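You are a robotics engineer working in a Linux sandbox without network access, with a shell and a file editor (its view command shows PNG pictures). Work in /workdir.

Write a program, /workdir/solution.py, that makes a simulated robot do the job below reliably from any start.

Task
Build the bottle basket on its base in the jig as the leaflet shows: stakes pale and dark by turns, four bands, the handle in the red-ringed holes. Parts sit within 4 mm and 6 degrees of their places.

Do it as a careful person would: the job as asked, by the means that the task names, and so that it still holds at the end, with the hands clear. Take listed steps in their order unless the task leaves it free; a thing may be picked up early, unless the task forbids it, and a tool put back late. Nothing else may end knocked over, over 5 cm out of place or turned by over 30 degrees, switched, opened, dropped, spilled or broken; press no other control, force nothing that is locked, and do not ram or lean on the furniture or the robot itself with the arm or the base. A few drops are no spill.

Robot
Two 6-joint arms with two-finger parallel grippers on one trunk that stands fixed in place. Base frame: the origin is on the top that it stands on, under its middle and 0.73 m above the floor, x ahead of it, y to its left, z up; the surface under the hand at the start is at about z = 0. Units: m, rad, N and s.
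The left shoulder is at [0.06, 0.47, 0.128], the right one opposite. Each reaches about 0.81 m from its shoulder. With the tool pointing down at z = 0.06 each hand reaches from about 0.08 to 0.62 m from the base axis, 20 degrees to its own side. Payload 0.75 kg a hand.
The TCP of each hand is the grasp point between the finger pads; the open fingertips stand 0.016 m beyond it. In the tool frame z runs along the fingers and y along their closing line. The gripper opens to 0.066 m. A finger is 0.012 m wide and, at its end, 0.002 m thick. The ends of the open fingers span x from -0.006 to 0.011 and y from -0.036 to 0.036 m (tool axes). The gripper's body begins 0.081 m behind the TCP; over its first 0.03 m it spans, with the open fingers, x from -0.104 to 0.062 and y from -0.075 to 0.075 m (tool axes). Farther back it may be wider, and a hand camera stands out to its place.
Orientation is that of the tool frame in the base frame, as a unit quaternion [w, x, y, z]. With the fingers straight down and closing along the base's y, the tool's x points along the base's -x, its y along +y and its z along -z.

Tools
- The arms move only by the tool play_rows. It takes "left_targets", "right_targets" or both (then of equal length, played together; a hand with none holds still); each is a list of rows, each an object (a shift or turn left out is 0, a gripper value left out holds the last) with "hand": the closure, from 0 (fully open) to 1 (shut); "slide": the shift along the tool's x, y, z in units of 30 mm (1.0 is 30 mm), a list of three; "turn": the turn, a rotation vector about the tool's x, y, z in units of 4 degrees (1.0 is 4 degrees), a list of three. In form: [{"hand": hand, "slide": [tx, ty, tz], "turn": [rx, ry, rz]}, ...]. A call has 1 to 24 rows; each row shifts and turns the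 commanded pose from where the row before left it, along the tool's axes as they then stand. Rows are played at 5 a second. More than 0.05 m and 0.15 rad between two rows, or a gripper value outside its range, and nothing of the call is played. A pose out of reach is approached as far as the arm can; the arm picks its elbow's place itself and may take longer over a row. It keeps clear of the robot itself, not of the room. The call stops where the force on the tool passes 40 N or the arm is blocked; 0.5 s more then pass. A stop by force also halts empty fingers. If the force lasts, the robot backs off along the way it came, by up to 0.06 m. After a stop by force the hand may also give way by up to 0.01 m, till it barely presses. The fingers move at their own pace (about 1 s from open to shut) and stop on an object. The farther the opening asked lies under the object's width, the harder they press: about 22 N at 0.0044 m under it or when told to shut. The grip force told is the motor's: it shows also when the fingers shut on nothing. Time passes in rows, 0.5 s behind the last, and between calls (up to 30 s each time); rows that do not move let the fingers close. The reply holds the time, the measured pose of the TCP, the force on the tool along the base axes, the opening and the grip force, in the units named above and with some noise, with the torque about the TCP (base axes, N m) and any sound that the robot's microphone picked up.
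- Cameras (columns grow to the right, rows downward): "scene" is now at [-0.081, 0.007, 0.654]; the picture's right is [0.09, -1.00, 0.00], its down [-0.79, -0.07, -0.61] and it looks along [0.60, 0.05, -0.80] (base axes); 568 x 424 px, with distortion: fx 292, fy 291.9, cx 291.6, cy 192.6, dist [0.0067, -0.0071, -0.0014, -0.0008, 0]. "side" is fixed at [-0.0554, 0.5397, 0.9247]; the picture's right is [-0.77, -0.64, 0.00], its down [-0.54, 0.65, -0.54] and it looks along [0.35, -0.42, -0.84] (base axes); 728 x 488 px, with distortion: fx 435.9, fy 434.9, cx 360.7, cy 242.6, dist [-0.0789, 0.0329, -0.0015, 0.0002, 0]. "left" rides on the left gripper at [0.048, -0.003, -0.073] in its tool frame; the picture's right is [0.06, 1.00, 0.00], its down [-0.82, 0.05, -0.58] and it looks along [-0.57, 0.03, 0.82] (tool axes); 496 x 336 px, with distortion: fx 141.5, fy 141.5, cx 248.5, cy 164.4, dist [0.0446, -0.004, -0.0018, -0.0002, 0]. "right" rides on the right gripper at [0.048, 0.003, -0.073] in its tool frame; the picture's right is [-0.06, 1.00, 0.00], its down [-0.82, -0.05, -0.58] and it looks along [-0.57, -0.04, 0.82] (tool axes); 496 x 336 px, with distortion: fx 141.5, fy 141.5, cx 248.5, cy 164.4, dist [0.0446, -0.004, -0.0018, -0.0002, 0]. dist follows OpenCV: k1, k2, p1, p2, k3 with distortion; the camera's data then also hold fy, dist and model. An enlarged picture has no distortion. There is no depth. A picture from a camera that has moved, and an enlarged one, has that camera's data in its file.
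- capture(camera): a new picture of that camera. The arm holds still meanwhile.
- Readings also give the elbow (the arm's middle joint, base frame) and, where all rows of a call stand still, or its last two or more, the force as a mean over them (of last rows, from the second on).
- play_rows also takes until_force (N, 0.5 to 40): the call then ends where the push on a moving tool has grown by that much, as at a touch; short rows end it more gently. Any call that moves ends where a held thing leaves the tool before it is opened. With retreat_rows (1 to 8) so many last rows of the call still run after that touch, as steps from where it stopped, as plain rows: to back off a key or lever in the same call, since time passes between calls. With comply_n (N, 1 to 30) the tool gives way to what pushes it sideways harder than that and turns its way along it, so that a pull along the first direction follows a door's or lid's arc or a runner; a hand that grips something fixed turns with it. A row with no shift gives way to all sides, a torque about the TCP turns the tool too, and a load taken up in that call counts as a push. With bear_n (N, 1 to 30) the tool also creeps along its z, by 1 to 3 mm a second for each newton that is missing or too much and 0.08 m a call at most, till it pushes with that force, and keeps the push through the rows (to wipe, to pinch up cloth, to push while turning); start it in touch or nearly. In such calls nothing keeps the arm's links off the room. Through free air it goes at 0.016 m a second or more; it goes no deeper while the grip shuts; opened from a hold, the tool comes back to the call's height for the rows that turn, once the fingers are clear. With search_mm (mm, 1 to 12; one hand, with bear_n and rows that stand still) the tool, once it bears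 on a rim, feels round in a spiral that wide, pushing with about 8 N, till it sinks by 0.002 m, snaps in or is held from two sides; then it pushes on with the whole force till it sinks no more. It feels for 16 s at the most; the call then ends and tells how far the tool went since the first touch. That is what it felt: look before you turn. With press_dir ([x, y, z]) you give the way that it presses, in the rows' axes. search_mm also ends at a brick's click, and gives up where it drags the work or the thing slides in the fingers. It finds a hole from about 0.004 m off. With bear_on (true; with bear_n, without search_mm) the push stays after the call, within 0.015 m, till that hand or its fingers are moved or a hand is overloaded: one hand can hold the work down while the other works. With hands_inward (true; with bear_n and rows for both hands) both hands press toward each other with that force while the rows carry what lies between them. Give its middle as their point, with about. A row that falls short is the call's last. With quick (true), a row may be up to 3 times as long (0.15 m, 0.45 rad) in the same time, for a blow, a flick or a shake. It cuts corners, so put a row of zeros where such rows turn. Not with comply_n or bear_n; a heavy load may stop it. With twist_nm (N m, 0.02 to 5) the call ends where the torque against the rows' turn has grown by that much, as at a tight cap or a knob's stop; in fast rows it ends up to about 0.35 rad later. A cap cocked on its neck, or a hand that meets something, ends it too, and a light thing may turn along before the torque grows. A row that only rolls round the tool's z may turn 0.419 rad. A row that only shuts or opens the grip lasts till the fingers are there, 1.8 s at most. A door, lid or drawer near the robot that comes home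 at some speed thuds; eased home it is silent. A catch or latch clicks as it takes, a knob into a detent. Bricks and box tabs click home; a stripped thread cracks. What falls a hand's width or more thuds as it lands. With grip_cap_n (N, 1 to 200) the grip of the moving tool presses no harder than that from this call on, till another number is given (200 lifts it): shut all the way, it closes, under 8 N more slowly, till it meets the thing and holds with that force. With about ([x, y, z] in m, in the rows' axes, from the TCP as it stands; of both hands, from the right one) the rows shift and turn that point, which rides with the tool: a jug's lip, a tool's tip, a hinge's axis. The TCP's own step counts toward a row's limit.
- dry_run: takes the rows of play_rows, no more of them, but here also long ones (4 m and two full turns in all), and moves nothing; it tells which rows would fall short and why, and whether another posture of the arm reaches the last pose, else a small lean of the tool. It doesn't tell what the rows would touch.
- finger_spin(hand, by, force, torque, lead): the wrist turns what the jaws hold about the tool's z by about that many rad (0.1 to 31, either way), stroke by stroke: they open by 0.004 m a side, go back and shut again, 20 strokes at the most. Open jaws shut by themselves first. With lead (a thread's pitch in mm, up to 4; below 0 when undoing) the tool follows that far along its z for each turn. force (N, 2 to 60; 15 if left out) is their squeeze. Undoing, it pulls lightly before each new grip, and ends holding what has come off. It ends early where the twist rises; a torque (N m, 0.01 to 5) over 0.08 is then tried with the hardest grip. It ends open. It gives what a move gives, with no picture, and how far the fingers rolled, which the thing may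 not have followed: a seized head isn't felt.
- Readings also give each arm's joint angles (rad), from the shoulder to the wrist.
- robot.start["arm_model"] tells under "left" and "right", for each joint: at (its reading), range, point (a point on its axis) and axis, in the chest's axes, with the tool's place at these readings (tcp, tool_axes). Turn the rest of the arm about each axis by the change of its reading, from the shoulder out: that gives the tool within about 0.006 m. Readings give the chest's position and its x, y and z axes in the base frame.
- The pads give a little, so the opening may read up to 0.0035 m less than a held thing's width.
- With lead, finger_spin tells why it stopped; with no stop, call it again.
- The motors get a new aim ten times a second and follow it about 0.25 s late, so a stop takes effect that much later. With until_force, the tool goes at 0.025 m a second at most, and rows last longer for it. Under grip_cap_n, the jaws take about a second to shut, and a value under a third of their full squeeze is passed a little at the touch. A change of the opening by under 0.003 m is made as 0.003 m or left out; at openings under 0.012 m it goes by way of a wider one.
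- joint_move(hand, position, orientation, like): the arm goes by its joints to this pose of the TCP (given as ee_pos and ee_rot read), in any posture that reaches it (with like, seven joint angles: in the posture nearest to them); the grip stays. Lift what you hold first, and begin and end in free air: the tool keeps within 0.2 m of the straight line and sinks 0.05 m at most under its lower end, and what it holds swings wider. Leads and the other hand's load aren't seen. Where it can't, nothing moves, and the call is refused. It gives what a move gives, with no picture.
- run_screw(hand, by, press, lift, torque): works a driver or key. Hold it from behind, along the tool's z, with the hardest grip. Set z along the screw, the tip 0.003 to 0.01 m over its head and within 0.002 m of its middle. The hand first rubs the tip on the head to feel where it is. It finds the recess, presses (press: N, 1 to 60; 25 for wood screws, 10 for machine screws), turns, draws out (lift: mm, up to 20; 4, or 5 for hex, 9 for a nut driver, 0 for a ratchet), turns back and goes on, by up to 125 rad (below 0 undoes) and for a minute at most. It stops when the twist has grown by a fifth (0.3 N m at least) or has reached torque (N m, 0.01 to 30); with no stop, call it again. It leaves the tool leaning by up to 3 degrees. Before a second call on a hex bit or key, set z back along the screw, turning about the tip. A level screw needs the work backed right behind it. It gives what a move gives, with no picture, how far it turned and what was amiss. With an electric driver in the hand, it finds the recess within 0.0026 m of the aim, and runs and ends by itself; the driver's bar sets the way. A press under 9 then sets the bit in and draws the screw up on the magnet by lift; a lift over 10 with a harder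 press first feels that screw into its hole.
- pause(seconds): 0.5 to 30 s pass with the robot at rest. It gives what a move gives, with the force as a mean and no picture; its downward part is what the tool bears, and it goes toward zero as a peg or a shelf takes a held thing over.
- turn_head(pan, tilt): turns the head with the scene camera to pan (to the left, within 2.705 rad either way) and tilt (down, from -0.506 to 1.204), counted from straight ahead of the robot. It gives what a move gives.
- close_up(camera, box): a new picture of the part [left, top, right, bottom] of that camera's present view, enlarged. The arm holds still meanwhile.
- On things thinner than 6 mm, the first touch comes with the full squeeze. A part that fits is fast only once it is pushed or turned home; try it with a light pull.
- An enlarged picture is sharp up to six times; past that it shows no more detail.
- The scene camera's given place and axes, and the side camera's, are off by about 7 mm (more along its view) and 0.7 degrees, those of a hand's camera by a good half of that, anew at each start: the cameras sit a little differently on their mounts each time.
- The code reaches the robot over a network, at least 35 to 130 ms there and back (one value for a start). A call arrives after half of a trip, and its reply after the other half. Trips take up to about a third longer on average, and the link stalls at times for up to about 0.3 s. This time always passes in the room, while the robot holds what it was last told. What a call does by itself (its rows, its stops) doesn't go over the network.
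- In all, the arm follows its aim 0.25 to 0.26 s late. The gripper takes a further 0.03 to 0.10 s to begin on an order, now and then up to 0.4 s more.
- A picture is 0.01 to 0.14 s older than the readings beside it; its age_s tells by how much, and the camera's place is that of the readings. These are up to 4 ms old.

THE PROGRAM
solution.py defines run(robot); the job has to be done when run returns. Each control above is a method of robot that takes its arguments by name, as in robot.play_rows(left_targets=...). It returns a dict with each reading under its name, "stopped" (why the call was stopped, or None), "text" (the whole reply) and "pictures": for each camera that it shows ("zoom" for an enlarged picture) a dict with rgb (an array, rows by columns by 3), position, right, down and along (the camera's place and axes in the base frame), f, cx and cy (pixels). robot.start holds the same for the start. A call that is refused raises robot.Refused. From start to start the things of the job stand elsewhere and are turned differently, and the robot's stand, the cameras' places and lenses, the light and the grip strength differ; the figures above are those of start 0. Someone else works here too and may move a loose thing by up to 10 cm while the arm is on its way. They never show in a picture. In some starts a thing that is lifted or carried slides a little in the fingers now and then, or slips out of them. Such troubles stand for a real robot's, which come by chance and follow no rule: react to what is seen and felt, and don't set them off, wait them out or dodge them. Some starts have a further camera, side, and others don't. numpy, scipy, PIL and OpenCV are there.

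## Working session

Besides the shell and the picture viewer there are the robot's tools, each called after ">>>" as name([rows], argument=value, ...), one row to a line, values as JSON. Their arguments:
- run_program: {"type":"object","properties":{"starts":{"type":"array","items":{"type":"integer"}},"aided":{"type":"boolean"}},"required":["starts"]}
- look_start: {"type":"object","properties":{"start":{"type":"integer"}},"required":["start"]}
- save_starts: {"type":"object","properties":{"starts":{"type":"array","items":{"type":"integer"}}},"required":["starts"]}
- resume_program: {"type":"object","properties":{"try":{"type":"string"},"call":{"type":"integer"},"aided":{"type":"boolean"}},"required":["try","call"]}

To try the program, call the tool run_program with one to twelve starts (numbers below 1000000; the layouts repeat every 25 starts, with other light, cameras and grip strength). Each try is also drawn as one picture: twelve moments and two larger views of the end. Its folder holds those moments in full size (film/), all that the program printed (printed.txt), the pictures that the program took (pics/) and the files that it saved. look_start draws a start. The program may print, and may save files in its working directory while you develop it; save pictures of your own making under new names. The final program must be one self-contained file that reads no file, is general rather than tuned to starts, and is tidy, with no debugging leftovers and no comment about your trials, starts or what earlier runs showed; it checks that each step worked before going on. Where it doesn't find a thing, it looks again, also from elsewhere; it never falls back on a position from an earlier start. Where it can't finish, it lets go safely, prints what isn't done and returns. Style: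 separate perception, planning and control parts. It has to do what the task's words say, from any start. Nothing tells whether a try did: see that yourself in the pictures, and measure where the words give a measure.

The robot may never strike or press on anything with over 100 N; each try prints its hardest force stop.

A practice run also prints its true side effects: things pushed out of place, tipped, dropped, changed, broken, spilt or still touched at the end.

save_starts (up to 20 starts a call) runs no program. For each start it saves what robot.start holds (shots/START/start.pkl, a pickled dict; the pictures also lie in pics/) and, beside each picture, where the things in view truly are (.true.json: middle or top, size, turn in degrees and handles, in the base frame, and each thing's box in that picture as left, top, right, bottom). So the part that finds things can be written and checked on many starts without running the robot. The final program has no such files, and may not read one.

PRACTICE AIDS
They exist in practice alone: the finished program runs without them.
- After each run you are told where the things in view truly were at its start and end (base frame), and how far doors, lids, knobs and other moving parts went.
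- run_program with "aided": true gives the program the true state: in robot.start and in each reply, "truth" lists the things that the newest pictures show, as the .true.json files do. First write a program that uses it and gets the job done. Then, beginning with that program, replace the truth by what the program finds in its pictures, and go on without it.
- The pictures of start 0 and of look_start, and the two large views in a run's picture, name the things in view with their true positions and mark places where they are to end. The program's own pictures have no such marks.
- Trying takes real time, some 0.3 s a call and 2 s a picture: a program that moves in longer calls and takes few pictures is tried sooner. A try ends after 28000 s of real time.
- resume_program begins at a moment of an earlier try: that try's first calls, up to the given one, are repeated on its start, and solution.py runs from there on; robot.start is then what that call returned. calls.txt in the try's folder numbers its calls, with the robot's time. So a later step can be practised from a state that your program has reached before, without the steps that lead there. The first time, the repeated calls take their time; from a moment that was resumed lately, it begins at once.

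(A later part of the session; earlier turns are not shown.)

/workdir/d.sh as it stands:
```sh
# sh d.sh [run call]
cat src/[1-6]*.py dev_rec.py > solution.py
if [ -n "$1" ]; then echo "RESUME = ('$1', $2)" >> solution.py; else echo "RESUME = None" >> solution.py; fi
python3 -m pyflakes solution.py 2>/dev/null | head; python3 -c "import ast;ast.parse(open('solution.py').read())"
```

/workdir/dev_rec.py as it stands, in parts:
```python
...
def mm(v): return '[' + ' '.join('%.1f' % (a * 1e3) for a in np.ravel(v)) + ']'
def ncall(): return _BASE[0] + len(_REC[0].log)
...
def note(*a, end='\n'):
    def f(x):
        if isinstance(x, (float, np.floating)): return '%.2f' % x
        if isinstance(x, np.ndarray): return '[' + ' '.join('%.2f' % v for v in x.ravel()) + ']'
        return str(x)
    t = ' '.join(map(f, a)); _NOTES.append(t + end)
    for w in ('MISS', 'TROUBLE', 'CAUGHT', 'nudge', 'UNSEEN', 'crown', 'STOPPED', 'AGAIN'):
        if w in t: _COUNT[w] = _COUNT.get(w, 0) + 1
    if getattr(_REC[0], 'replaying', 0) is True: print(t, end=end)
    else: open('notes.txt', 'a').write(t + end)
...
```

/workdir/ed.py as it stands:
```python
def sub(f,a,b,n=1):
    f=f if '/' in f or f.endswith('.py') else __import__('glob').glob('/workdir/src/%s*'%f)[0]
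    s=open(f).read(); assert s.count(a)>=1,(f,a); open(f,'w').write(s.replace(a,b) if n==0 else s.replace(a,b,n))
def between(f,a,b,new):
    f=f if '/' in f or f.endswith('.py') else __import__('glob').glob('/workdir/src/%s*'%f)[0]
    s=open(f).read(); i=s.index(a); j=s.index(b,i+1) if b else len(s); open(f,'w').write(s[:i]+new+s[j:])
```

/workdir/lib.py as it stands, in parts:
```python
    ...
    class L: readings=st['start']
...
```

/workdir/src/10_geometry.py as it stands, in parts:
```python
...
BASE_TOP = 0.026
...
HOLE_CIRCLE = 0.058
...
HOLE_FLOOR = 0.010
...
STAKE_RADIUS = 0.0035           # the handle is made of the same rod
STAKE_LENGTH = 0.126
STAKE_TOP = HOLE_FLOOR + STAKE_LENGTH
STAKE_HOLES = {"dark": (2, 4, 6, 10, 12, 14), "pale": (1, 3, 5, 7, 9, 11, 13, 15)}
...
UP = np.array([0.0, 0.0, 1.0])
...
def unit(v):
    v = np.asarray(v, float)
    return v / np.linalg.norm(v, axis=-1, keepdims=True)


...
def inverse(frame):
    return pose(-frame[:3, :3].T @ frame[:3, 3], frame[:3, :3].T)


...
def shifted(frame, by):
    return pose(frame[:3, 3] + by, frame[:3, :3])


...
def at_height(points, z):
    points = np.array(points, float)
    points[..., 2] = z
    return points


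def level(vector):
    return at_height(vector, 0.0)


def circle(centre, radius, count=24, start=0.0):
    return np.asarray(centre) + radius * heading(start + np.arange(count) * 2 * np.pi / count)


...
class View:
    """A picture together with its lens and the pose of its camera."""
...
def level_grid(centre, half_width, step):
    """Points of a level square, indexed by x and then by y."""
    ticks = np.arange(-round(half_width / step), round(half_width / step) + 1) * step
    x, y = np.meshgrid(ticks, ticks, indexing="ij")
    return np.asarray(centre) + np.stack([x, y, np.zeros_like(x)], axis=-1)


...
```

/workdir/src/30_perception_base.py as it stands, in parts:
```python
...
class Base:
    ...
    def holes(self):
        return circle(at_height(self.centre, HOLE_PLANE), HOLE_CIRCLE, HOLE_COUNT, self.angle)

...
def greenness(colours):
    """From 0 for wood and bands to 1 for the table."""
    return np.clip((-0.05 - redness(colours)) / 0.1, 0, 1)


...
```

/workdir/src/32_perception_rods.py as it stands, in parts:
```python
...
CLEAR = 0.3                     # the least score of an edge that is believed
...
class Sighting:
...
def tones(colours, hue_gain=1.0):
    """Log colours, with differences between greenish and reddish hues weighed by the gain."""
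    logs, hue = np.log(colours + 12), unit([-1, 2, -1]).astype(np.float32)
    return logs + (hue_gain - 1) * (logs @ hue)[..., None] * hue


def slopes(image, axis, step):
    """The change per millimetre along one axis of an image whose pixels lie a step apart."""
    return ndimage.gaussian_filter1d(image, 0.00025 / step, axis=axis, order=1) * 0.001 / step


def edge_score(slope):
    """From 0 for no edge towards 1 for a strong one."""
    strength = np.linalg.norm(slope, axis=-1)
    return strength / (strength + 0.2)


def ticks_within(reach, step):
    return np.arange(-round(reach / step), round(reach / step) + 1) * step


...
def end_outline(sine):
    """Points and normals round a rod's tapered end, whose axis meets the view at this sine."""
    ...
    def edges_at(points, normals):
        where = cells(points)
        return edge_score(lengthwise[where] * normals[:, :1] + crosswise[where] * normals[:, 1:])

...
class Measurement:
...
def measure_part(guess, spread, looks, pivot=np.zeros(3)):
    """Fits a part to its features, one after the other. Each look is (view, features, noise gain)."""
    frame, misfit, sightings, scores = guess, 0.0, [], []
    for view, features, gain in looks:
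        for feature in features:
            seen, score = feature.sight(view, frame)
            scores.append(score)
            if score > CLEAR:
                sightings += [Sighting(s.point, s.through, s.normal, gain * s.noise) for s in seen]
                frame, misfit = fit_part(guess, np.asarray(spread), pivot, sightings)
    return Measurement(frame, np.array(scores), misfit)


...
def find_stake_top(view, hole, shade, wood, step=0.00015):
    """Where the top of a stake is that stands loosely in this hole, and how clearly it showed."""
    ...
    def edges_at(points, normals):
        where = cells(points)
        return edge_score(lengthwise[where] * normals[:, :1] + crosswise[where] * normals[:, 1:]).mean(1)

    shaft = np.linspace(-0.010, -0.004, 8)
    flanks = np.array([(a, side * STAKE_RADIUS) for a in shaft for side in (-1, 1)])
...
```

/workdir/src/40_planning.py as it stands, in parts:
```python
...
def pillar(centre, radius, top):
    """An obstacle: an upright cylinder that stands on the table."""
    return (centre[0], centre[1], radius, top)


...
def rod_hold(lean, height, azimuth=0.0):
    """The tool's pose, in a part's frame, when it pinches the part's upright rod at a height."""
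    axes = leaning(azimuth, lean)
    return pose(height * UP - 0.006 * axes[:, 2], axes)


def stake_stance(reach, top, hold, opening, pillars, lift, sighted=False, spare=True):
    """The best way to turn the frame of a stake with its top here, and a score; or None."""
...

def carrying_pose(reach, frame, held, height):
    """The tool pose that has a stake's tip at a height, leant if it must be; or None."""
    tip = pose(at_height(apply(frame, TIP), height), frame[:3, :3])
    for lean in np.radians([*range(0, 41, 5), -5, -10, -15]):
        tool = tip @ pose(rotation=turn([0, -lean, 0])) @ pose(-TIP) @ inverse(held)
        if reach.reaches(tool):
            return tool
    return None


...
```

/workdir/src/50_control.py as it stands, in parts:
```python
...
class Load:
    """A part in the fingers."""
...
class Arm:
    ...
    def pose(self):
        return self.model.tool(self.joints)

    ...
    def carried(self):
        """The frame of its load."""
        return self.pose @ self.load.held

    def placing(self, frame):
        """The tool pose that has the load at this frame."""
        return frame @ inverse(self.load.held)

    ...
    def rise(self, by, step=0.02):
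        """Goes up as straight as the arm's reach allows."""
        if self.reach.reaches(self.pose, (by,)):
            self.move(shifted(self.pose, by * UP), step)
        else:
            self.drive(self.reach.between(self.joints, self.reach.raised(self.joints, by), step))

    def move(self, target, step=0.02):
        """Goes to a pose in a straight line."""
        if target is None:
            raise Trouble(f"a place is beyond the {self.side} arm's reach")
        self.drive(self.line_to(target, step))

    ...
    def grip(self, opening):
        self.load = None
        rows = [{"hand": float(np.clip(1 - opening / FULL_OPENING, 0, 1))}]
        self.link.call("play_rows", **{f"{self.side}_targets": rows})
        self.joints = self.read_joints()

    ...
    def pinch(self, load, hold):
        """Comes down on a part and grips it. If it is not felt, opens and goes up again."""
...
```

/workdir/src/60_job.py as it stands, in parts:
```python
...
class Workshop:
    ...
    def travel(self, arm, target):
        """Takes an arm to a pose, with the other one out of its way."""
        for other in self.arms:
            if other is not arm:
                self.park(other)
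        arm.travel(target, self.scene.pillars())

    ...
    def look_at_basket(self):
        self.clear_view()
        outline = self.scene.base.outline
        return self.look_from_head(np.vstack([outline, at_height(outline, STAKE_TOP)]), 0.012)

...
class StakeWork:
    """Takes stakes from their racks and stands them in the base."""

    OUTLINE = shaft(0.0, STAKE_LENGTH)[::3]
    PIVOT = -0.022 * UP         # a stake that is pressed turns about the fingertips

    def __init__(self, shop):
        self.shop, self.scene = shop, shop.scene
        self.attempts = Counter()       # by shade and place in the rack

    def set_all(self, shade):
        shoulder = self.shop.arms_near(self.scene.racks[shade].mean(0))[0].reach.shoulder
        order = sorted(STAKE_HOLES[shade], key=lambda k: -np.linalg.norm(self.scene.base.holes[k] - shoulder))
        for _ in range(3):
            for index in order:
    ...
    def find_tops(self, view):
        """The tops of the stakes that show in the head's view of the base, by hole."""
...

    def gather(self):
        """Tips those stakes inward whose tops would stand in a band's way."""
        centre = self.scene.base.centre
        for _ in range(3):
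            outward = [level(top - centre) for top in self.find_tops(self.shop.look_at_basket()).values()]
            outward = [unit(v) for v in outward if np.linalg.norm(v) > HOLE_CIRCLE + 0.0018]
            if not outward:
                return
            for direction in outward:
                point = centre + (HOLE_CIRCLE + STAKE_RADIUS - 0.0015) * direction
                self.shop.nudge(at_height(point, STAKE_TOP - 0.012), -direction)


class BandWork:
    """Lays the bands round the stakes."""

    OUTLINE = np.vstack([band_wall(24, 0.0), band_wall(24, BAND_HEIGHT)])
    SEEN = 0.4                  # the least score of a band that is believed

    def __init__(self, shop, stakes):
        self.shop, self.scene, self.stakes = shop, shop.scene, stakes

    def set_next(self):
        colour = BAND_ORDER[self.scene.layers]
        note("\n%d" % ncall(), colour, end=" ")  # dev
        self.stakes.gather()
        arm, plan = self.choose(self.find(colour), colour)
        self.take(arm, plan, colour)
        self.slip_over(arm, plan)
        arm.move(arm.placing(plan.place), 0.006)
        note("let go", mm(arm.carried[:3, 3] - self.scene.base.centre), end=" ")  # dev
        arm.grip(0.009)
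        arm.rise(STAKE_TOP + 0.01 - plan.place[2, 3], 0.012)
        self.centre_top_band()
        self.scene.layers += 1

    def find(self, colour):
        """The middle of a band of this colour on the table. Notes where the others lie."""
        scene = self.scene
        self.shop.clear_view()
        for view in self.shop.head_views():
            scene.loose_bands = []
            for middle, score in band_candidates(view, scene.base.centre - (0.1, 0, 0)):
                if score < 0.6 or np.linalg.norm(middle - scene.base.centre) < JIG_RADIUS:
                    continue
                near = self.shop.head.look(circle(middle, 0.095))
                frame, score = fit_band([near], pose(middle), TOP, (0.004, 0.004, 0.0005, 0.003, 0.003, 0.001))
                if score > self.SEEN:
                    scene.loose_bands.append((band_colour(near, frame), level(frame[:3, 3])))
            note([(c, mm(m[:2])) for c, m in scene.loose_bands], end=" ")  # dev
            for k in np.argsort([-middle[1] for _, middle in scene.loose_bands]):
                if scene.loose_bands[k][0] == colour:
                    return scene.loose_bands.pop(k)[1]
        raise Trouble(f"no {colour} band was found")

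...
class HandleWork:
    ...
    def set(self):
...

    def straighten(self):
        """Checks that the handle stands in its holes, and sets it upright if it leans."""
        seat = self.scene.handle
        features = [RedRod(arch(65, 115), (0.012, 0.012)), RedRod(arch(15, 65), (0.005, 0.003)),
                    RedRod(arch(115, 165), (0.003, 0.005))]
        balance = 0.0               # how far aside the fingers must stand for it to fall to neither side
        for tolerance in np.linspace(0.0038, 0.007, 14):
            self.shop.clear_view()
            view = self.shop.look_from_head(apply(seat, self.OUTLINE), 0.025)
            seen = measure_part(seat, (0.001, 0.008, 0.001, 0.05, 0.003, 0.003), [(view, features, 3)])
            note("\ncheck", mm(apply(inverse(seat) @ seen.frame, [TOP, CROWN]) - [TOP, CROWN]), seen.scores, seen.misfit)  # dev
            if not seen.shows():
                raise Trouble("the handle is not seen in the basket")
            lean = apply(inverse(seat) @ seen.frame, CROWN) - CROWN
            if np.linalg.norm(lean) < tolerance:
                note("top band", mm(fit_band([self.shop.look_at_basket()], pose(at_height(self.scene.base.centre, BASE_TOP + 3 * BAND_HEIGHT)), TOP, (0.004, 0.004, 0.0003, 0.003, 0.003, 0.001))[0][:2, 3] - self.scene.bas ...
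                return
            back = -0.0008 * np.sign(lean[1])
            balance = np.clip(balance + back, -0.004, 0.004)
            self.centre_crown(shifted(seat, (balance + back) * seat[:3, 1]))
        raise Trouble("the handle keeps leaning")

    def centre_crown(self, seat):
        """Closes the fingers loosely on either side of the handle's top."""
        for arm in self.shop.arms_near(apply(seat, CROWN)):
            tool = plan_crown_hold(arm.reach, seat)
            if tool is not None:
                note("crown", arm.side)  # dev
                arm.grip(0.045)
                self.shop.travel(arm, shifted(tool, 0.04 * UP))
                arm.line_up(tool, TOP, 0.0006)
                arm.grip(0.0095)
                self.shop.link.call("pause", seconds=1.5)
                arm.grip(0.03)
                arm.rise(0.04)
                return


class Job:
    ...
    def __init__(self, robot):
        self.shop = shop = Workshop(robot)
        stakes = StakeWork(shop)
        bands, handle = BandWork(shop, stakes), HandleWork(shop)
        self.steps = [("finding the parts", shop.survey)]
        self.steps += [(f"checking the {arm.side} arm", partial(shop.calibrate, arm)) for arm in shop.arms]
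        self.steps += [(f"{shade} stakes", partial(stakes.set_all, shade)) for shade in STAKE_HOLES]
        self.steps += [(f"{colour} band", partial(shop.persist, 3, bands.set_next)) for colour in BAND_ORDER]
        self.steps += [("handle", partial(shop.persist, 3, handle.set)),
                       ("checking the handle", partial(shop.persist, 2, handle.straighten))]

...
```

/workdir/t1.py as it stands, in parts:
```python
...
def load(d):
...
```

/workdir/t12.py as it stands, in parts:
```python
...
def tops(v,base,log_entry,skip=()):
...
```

View /workdir/v/a.png

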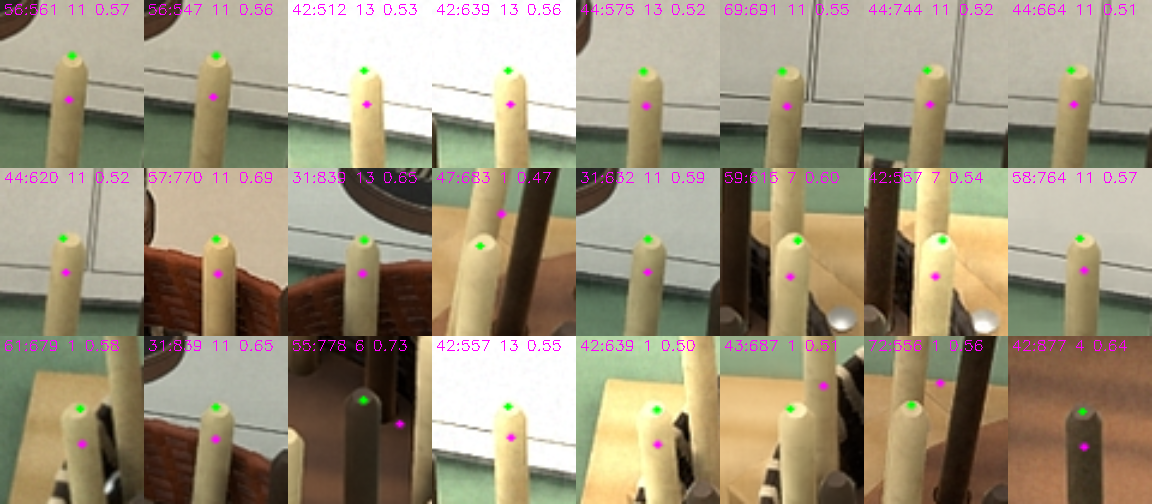

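```bash
cd /workdir && cat > q67.py <<'E'
from lib import *
from multiprocessing import Pool
data=pickle.load(open('/tmp/tops.pkl','rb'))
leans = level_grid((0, 0, 0), 0.009, 0.0003).reshape(-1, 3); leans = leans[np.linalg.norm(leans, axis=1) < 0.009]
NAMES=[]
def feats(view,hole,shade,wood,step=0.00015):
    centre = at_height(hole, STAKE_TOP); ray = unit(centre - view.eye); across = unit(np.cross(UP, ray)); along = np.cross(ray, across)
    lengths, widths = ticks_within(0.028, step), ticks_within(0.014, step)
    colours = view.colours(centre + lengths[:, None, None] * along + widths[:, None] * across)
    T=tones(colours); lengthwise, crosswise = (slopes(T, axis, step) for axis in (0, 1))
    brightness = np.log((colours[..., 1] + 10) / (wood[1] + 10)) * (1 if shade == "pale" else -1)
    likeness = np.clip(brightness / 0.2, -1, 1) - 2 * greenness(colours)
    def cells(points):
        shares = 1 + points[:, 0] / (UP @ along) / STAKE_LENGTH
        rows = points[:, 0] + np.outer(leans @ along, shares) - lengths[0]
        columns = points[:, 1] + np.outer(leans @ across, shares) - widths[0]
        return np.round(rows / step).astype(int), np.round(columns / step).astype(int)
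    def st(points, normals):
        where = cells(points); return np.linalg.norm(lengthwise[where] * normals[:, :1] + crosswise[where] * normals[:, 1:],axis=-1)
    shaft = np.linspace(-0.010, -0.004, 8)
    flanks = np.array([(a, side * STAKE_RADIUS) for a in shaft for side in (-1, 1)])
    inside = np.array([(a, side * 0.002) for a in (*shaft, -0.003, -0.002) for side in (-1, 0, 1)])
    P,N=end_outline(UP@along); o=st(P,N); cap=N[:,0]>0.6; fl=st(flanks,np.tile([0.,1.],(16,1))); ins=st(inside[:-6],np.tile([1.,0.],(24,1))); insx=st(inside,np.tile([0.,1.],(30,1)))
    F={}
    for k in (0.2,0.05):
        e=lambda s:(s/(s+k)).mean(1)
        F['cap%g'%k]=e(o[:,cap]); F['sh%g'%k]=e(o[:,~cap]); F['fl%g'%k]=e(fl); F['in%g'%k]=e(ins); F['inx%g'%k]=e(insx)
    F['like']=likeness[cells(inside)].mean(1); F['prior']=(np.linalg.norm(leans,axis=1)/0.009)**2
    NAMES[:]=list(F); return np.array(list(F.values()),np.float16).T
def one(n):
    d,pic,frame,b,tr,nb=data[n]; v=View(pic,frame); base=Base(*b); out=[]
    wood = np.median(v.colours(circle(base.centre + (0.015, 0, 0), 0.02)[None])[0], axis=0)
    for shade,ks in STAKE_HOLES.items():
        for k in ks:
            if k in tr: out.append((feats(v,base.holes[k],shade,wood),tr[k],n,k))
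    return out
if __name__=='__main__':
    one(0); R=sum(Pool(2).map(one,range(len(data))),[])
    pickle.dump((NAMES,leans,np.array([r[0] for r in R]),np.array([r[1] for r in R]),np.array([r[2:] for r in R])),open('/tmp/feat.pkl','wb'))
E
time python3 q67.py
cat > q68.py <<'E'
import pickle,numpy as np
from scipy.optimize import minimize
from collections import Counter
np.set_printoptions(precision=2,suppress=True,linewidth=170)
names,leans,F,tr,ids=pickle.load(open('/tmp/feat.pkl','rb')); L=leans[:,:2]*1e3
D=np.linalg.norm(L[None]-tr[:,None],axis=2).astype(np.float32); good=D<2.4; F=F.astype(np.float32)
def report(w,tag=''):
    S=F@w.astype(np.float32); j=S.argmax(1); e=D[np.arange(len(j)),j]; big=np.linalg.norm(L[j],axis=1)>6.5; tb=np.linalg.norm(tr,axis=1)>7.5
    print(tag,'>3.2',(e>3.2).sum(),'>5',(e>5).sum(),'big',big.sum(),'false',(big&(e>3.2)).sum(),'caught',(big&tb).sum(),'/',tb.sum(),dict(Counter(ids[e>3.2,1].tolist())),'score',np.percentile(S.max(1),[0.1,1,50]))
def W(**k):
    w=np.zeros(len(names))
    for a,b in k.items(): w[names.index(a.replace('_','.'))]=b
    return w
def fit(use):
    idx=[names.index(u) for u in use]; X=np.ascontiguousarray(F[::2][...,idx]); g=good[::2]; ok=g.any(1); X,g=X[ok],g[ok]
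    def f(w):
        S=X@w.astype(np.float32); S-=S.max(1,keepdims=True); E=np.exp(S); a=E.sum(1); Eg=E*g; b=Eg.sum(1)+1e-6*a
        return float(np.log(a/b).sum()+0.01*w@w),np.einsum('nc,ncf->f',E/a[:,None]-(Eg+1e-6*E)/b[:,None],X)+0.02*w
    r=minimize(f,np.ones(len(idx)),jac=True,method='L-BFGS-B',options=dict(maxiter=40)); w=np.zeros(len(names)); w[idx]=r.x; print(dict(zip(use,np.round(r.x,1).tolist()))); report(w/np.abs(w).max())
if __name__=='__main__':
    fit(names); fit(['cap0.2','sh0.2','fl0.2','in0.2','like']); fit(['cap0.05','sh0.05','fl0.05','in0.05','like']);fit(['cap0.05','sh0.05','fl0.05','in0.05','inx0.05','like'])
E
time python3 q68.py
```

```text
{'cap0.2': 9.2, 'sh0.2': 17.1, 'fl0.2': 4.8, 'in0.2': -5.3, 'inx0.2': -7.3, 'cap0.05': 6.7, 'sh0.05': 16.9, 'fl0.05': 0.9, 'in0.05': -3.8, 'inx0.05': -5.7, 'like': 12.2, 'prior': -15.1}
 >3.2 32 >5 1 big 53 false 0 caught 26 / 34 {4: 18, 13: 1, 10: 7, 11: 2, 7: 1, 6: 2, 2: 1} score [2.09 2.25 2.99]
{'cap0.2': 16.5, 'sh0.2': 34.1, 'fl0.2': 10.3, 'in0.2': -13.3, 'like': 19.9}
 >3.2 91 >5 11 big 68 false 11 caught 27 / 34 {13: 39, 12: 1, 4: 24, 2: 11, 6: 4, 11: 7, 1: 1, 10: 4} score [1.42 1.5  1.96]
{'cap0.05': 25.0, 'sh0.05': 52.8, 'fl0.05': 18.1, 'in0.05': -12.0, 'like': 16.3}
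 >3.2 57 >5 9 big 66 false 7 caught 27 / 34 {4: 14, 12: 5, 13: 17, 2: 7, 6: 8, 11: 2, 1: 1, 10: 3} score [1.64 1.69 1.91]
{'cap0.05': 24.3, 'sh0.05': 51.7, 'fl0.05': 18.0, 'in0.05': -9.5, 'inx0.05': -10.3, 'like': 15.1}
 >3.2 51 >5 9 big 64 false 6 caught 27 / 34 {12: 4, 4: 13, 13: 15, 2: 7, 6: 6, 11: 2, 1: 1, 10: 3} score [1.52 1.57 1.79]
real	0m48.688s
user	1m27.023s
sys	0m7.682s

real	0m14.299s
user	0m16.498s
sys	0m2.437s
```

```bash
cd /workdir && cat > q69.py <<'E'
from q68 import *
fit(['cap0.05','sh0.05','fl0.05','in0.05','like','prior'])
fit(['cap0.2','sh0.2','fl0.2','in0.2','like','prior'])
fit(['cap0.2','sh0.2','fl0.2','in0.2','inx0.2','like','prior'])
fit(['cap0.05','sh0.05','in0.05','inx0.05','like','prior'])
for pr in (0.05,0.1,0.15,0.2,0.25):
  for lk in (0.15,0.25):
    report(W(cap0_05=0.25,sh0_05=0.55,fl0_05=0.2,in0_05=-0.15,like=lk,prior=-pr),'%g %g'%(pr,lk))
E
python3 q69.py; python3 -c "
from lib import *
P,N=end_outline(0.6); print((N[:,0]>0.6).sum(),len(N))"
```

```text
{'cap0.05': 19.7, 'sh0.05': 34.7, 'fl0.05': 8.1, 'in0.05': -9.3, 'like': 14.0, 'prior': -12.4}
 >3.2 28 >5 0 big 50 false 0 caught 25 / 34 {12: 2, 4: 16, 10: 4, 11: 1, 7: 1, 6: 3, 2: 1} score [1.62 1.69 1.95]
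{'cap0.2': 12.5, 'sh0.2': 24.1, 'fl0.2': 4.6, 'in0.2': -10.3, 'like': 15.6, 'prior': -14.8}
 >3.2 33 >5 2 big 53 false 0 caught 26 / 34 {4: 20, 13: 1, 10: 5, 11: 3, 12: 1, 7: 1, 6: 2} score [1.3  1.42 1.92]
{'cap0.2': 12.6, 'sh0.2': 24.2, 'fl0.2': 4.0, 'in0.2': -6.4, 'inx0.2': -9.7, 'like': 14.5, 'prior': -15.2}
 >3.2 37 >5 2 big 51 false 0 caught 26 / 34 {4: 22, 13: 1, 10: 7, 11: 3, 7: 1, 6: 2, 2: 1} score [1.13 1.26 1.76]
{'cap0.05': 19.5, 'sh0.05': 36.8, 'in0.05': -4.9, 'inx0.05': -11.3, 'like': 14.7, 'prior': -12.3}
 >3.2 32 >5 0 big 47 false 0 caught 25 / 34 {12: 1, 4: 17, 13: 2, 10: 7, 11: 1, 7: 2, 6: 1, 2: 1} score [1.27 1.33 1.57]
0.05 0.15 >3.2 31 >5 1 big 56 false 0 caught 27 / 34 {12: 3, 4: 16, 13: 3, 1: 1, 10: 3, 6: 3, 2: 2} score [0.87 0.89 1.02]
0.05 0.25 >3.2 31 >5 1 big 56 false 0 caught 27 / 34 {12: 3, 4: 16, 13: 3, 1: 1, 10: 3, 6: 3, 2: 2} score [0.97 0.99 1.12]
0.1 0.15 >3.2 25 >5 0 big 55 false 0 caught 27 / 34 {12: 2, 4: 14, 13: 2, 10: 3, 6: 3, 2: 1} score [0.86 0.89 1.01]
0.1 0.25 >3.2 25 >5 0 big 55 false 0 caught 27 / 34 {12: 2, 4: 14, 13: 2, 10: 3, 6: 3, 2: 1} score [0.96 0.99 1.11]
0.15 0.15 >3.2 24 >5 0 big 53 false 0 caught 26 / 34 {4: 14, 11: 1, 12: 1, 13: 1, 10: 3, 6: 3, 2: 1} score [0.85 0.88 1.01]
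0.15 0.25 >3.2 24 >5 0 big 53 false 0 caught 26 / 34 {4: 14, 11: 1, 12: 1, 13: 1, 10: 3, 6: 3, 2: 1} score [0.95 0.98 1.11]
0.2 0.15 >3.2 30 >5 1 big 46 false 0 caught 23 / 34 {4: 15, 10: 4, 2: 3, 11: 1, 12: 1, 7: 2, 13: 1, 6: 3} score [0.83 0.87 1.01]
0.2 0.25 >3.2 30 >5 1 big 46 false 0 caught 23 / 34 {4: 15, 10: 4, 2: 3, 11: 1, 12: 1, 7: 2, 13: 1, 6: 3} score [0.93 0.97 1.11]
0.25 0.15 >3.2 40 >5 6 big 37 false 1 caught 20 / 34 {12: 5, 4: 18, 10: 5, 2: 4, 11: 2, 7: 2, 13: 1, 6: 3} score [0.81 0.85 1.01]
0.25 0.25 >3.2 40 >5 6 big 37 false 1 caught 20 / 34 {12: 5, 4: 18, 10: 5, 2: 4, 11: 2, 7: 2, 13: 1, 6: 3} score [0.91 0.95 1.11]
9 33
```

```bash
cd /workdir && cp -r src old/src_v9 && cat > q70.py <<'E'
from lib import *
from multiprocessing import Pool
data=pickle.load(open('/tmp/tops.pkl','rb'))
def one(n):
    d,pic,frame,b,tr,nb=data[n]; v=View(pic,frame); base=Base(*b); out=[]
    if nb: return []
    wood = np.median(v.colours(circle(base.centre + (0.015, 0, 0), 0.02)[None])[0], axis=0)
    for k in range(16):
        if k in tr: out.append((1,k,find_stake_top(v,base.holes[k],'pale' if k%2 else 'dark',wood)[1]))
        elif len(tr)<7 and k%2 or k in (0,8): out.append((0,k,find_stake_top(v,base.holes[k],'pale' if k%2 else 'dark',wood)[1]))
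    return out
if __name__=='__main__':
    R=np.array(sum(Pool(2).map(one,range(len(data))),[]))
    print('present',np.percentile(R[R[:,0]==1,2],[0,1,10,50]))
    for k in sorted(set(R[R[:,0]==0,1])): print('absent',int(k),np.percentile(R[(R[:,0]==0)&(R[:,1]==k),2],[10,50,90,100]).round(2))
E
python3 q70.py
python3 - <<'E'
from ed import *
sub('32','''def edge_score(slope):
    """From 0 for no edge towards 1 for a strong one."""
    strength = np.linalg.norm(slope, axis=-1)
    return strength / (strength + 0.2)''','''def edge_score(slope, middling=0.2):
    """From 0 for no edge towards 1 for a strong one."""
    strength = np.linalg.norm(slope, axis=-1)
    return strength / (strength + middling)''')
sub('32','''        return edge_score(lengthwise[where] * normals[:, :1] + crosswise[where] * normals[:, 1:]).mean(1)

    shaft''','''        slope = lengthwise[where] * normals[:, :1] + crosswise[where] * normals[:, 1:]
        return edge_score(slope, middling=0.05).mean(1)     # a pale top is faint against the leaflet

    shaft''')
sub('32','''    score = 0.6 * edges_at(*end_outline(UP @ along)) \\
        + 0.4 * edges_at(flanks, np.tile([0.0, 1.0], (len(flanks), 1))) \\
        - 0.3 * edges_at(inside[:-6], np.tile([1.0, 0.0], (len(inside) - 6, 1))) \\
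        + 0.3 * (likeness[cells(inside)].mean(1) - 1)''','''    score = 0.8 * edges_at(*end_outline(UP @ along)) \\
        + 0.2 * edges_at(flanks, np.tile([0.0, 1.0], (len(flanks), 1))) \\
        - 0.15 * edges_at(inside[:-6], np.tile([1.0, 0.0], (len(inside) - 6, 1))) \\
        + 0.25 * (likeness[cells(inside)].mean(1) - 1) \\
        - 0.1 * (np.linalg.norm(leans, axis=1) / 0.009) ** 2''')
E
python3 q70.py; python3 q66.py
```

```text
present [0.4488 0.5131 0.6075 0.7723]
absent 0 [-0.74 -0.37 -0.07  0.05]
absent 1 [0.25 0.32 0.43 0.46]
absent 3 [-0.21 -0.06  0.02  0.07]
absent 5 [-0.26 -0.22  0.09  0.12]
absent 7 [0.27 0.44 0.48 0.51]
absent 8 [-0.8  -0.33 -0.08 -0.05]
absent 9 [-0.38 -0.15  0.02  0.26]
absent 11 [-0.36 -0.    0.31  0.36]
absent 13 [-0.36  0.04  0.18  0.29]
absent 15 [-0.46 -0.2   0.01  0.6 ]
present [0.6964 0.738  0.8002 0.8707]
absent 0 [-0.49 -0.08  0.22  0.28]
absent 1 [0.46 0.51 0.58 0.62]
absent 3 [0.1  0.15 0.2  0.24]
absent 5 [0.03 0.1  0.3  0.33]
absent 7 [0.48 0.58 0.63 0.66]
absent 8 [-0.56 -0.03  0.2   0.23]
absent 9 [-0.14  0.03  0.19  0.39]
absent 11 [-0.01  0.19  0.49  0.58]
absent 13 [-0.04  0.17  0.36  0.55]
absent 15 [-0.25 -0.    0.21  0.65]
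3872 unseen 0 pct [0.8918 1.7108 2.9604] >3.2: 21 >5 1 score pct [0.7092 0.7395 0.7994 0.8638]
by hole {4: 12, 13: 2, 1: 1, 10: 3, 6: 3} by bands {1: 5, 2: 12, 0: 4}
called big 55 falsely 0 true big 34 of them called 27
```

View /workdir/v/a.png

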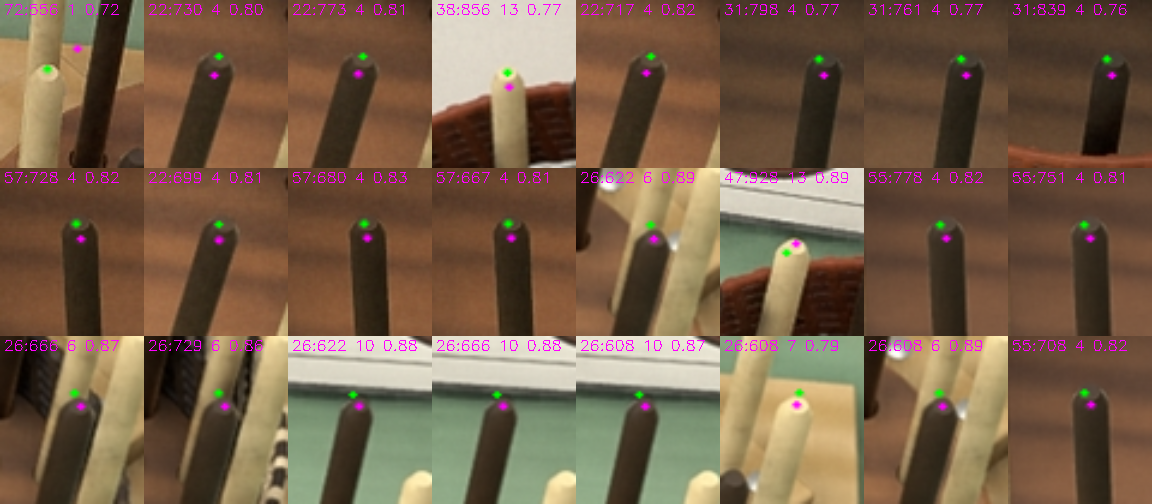

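```bash
cd /workdir && python3 - <<'E'
from ed import *
sub('40','''def carrying_pose(''','''def plan_top_hold(reach, top, pillars):
    """A score, a shallow hold on a stake that stands among others, and the stake's frame; or None."""
    plans = []
    for lean in np.radians([0, 10, 20, 30, 40]):
        hold = rod_hold(lean, 0.0)
        stance = stake_stance(reach, top, hold, 0.016, pillars, 0.03)
        if stance:
            plans.append((stance[0] - 0.004 * lean, hold, stance[1]))
    return max(plans, key=lambda plan: plan[0], default=None)


def carrying_pose(''')
sub('60','''                if score > CLEAR:
                    tops[index] = top''','''                if score > self.SEEN:
                    tops[index] = top''')
sub('60','''    PIVOT = -0.022 * UP         # a stake that is pressed turns about the fingertips
''','''    PIVOT = -0.022 * UP         # a stake that is pressed turns about the fingertips
    SEEN = 0.68                 # the least score of a top that is believed
''')
between('60','    def gather(self):','class BandWork','''    def straighten(self):
        """Stands those stakes upright that lean far, or whose tops would be in a band's way."""
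        base = self.scene.base
        for _ in range(3):
            tops = self.find_tops(self.shop.look_at_basket())
            askew = [k for k, top in tops.items() if np.linalg.norm(level(top - base.holes[k])) > LEAN_LIMIT
                     or np.linalg.norm(level(top - base.centre)) > HOLE_CIRCLE + 0.0018]
            if not askew:
                return
            for index in askew:
                self.stand_upright(index, tops)

    def stand_upright(self, index, tops):
        """Takes a stake by its top and brings that over its hole."""
        scene, top = self.scene, tops.pop(index)
        others = [pillar(tops.get(k, scene.base.holes[k]), STAKE_RADIUS, STAKE_TOP) for k in scene.stakes - {index}]
        plans = [(*plan, arm) for arm in self.shop.arms if (plan := plan_top_hold(arm.reach, top, others))]
        if not plans:
            note("NOREACH")  # dev
            return
        _, hold, frame, arm = max(plans, key=lambda plan: plan[0])
        note("upright", ncall(), index, arm.side, int(round(np.degrees(np.arcsin(hold[0, 2])))), "%.1f" % (1e3 * _), mm((top - scene.base.holes[index])[:2] @ frame[:2, :2]), end=" ")  # dev
        load = Load("stake", self.OUTLINE, 2 * STAKE_RADIUS, frame, BASE_TOP - HOLE_FLOOR)
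        arm.grip(0.016)
        self.shop.travel(arm, shifted(frame @ hold, 0.03 * UP))
        if arm.pinch(load, hold):
            load.origin = pose(at_height(scene.base.holes[index], STAKE_TOP), frame[:3, :3])
            for _ in range(3):
                arm.move(arm.placing(shifted(load.origin, 0.002 * UP)), 0.003)
                note(mm((inverse(load.origin) @ arm.carried)[:3, 3]), end=" ")  # dev
                if np.linalg.norm(level(arm.carried[:3, 3] - load.origin[:3, 3])) < 0.0012:
                    break
            arm.grip(0.016)
            arm.rise(0.03, 0.01)
        note("")  # dev


''')
sub('60','self.stakes.gather()','self.stakes.straighten()')
sub('60','''        self.steps += [("handle", partial(shop.persist, 3, handle.set)),''','''        self.steps += [("checking the stakes", partial(shop.persist, 3, stakes.straighten)),
                       ("handle", partial(shop.persist, 3, handle.set)),''')
E
echo "LEAN_LIMIT = 0.0035" >> dev_rec.py; sed -i "s/'nudge', 'UNSEEN'/'nudge', 'upright', 'NOREACH', 'UNSEEN'/" dev_rec.py; sh d.sh; python3 --version; grep -n ":=" src/* | head -3
```

```text
Python 3.13.15
src/60_job.py:373:        plans = [(*plan, arm) for arm in self.shop.arms if (plan := plan_top_hold(arm.reach, top, others))]
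```

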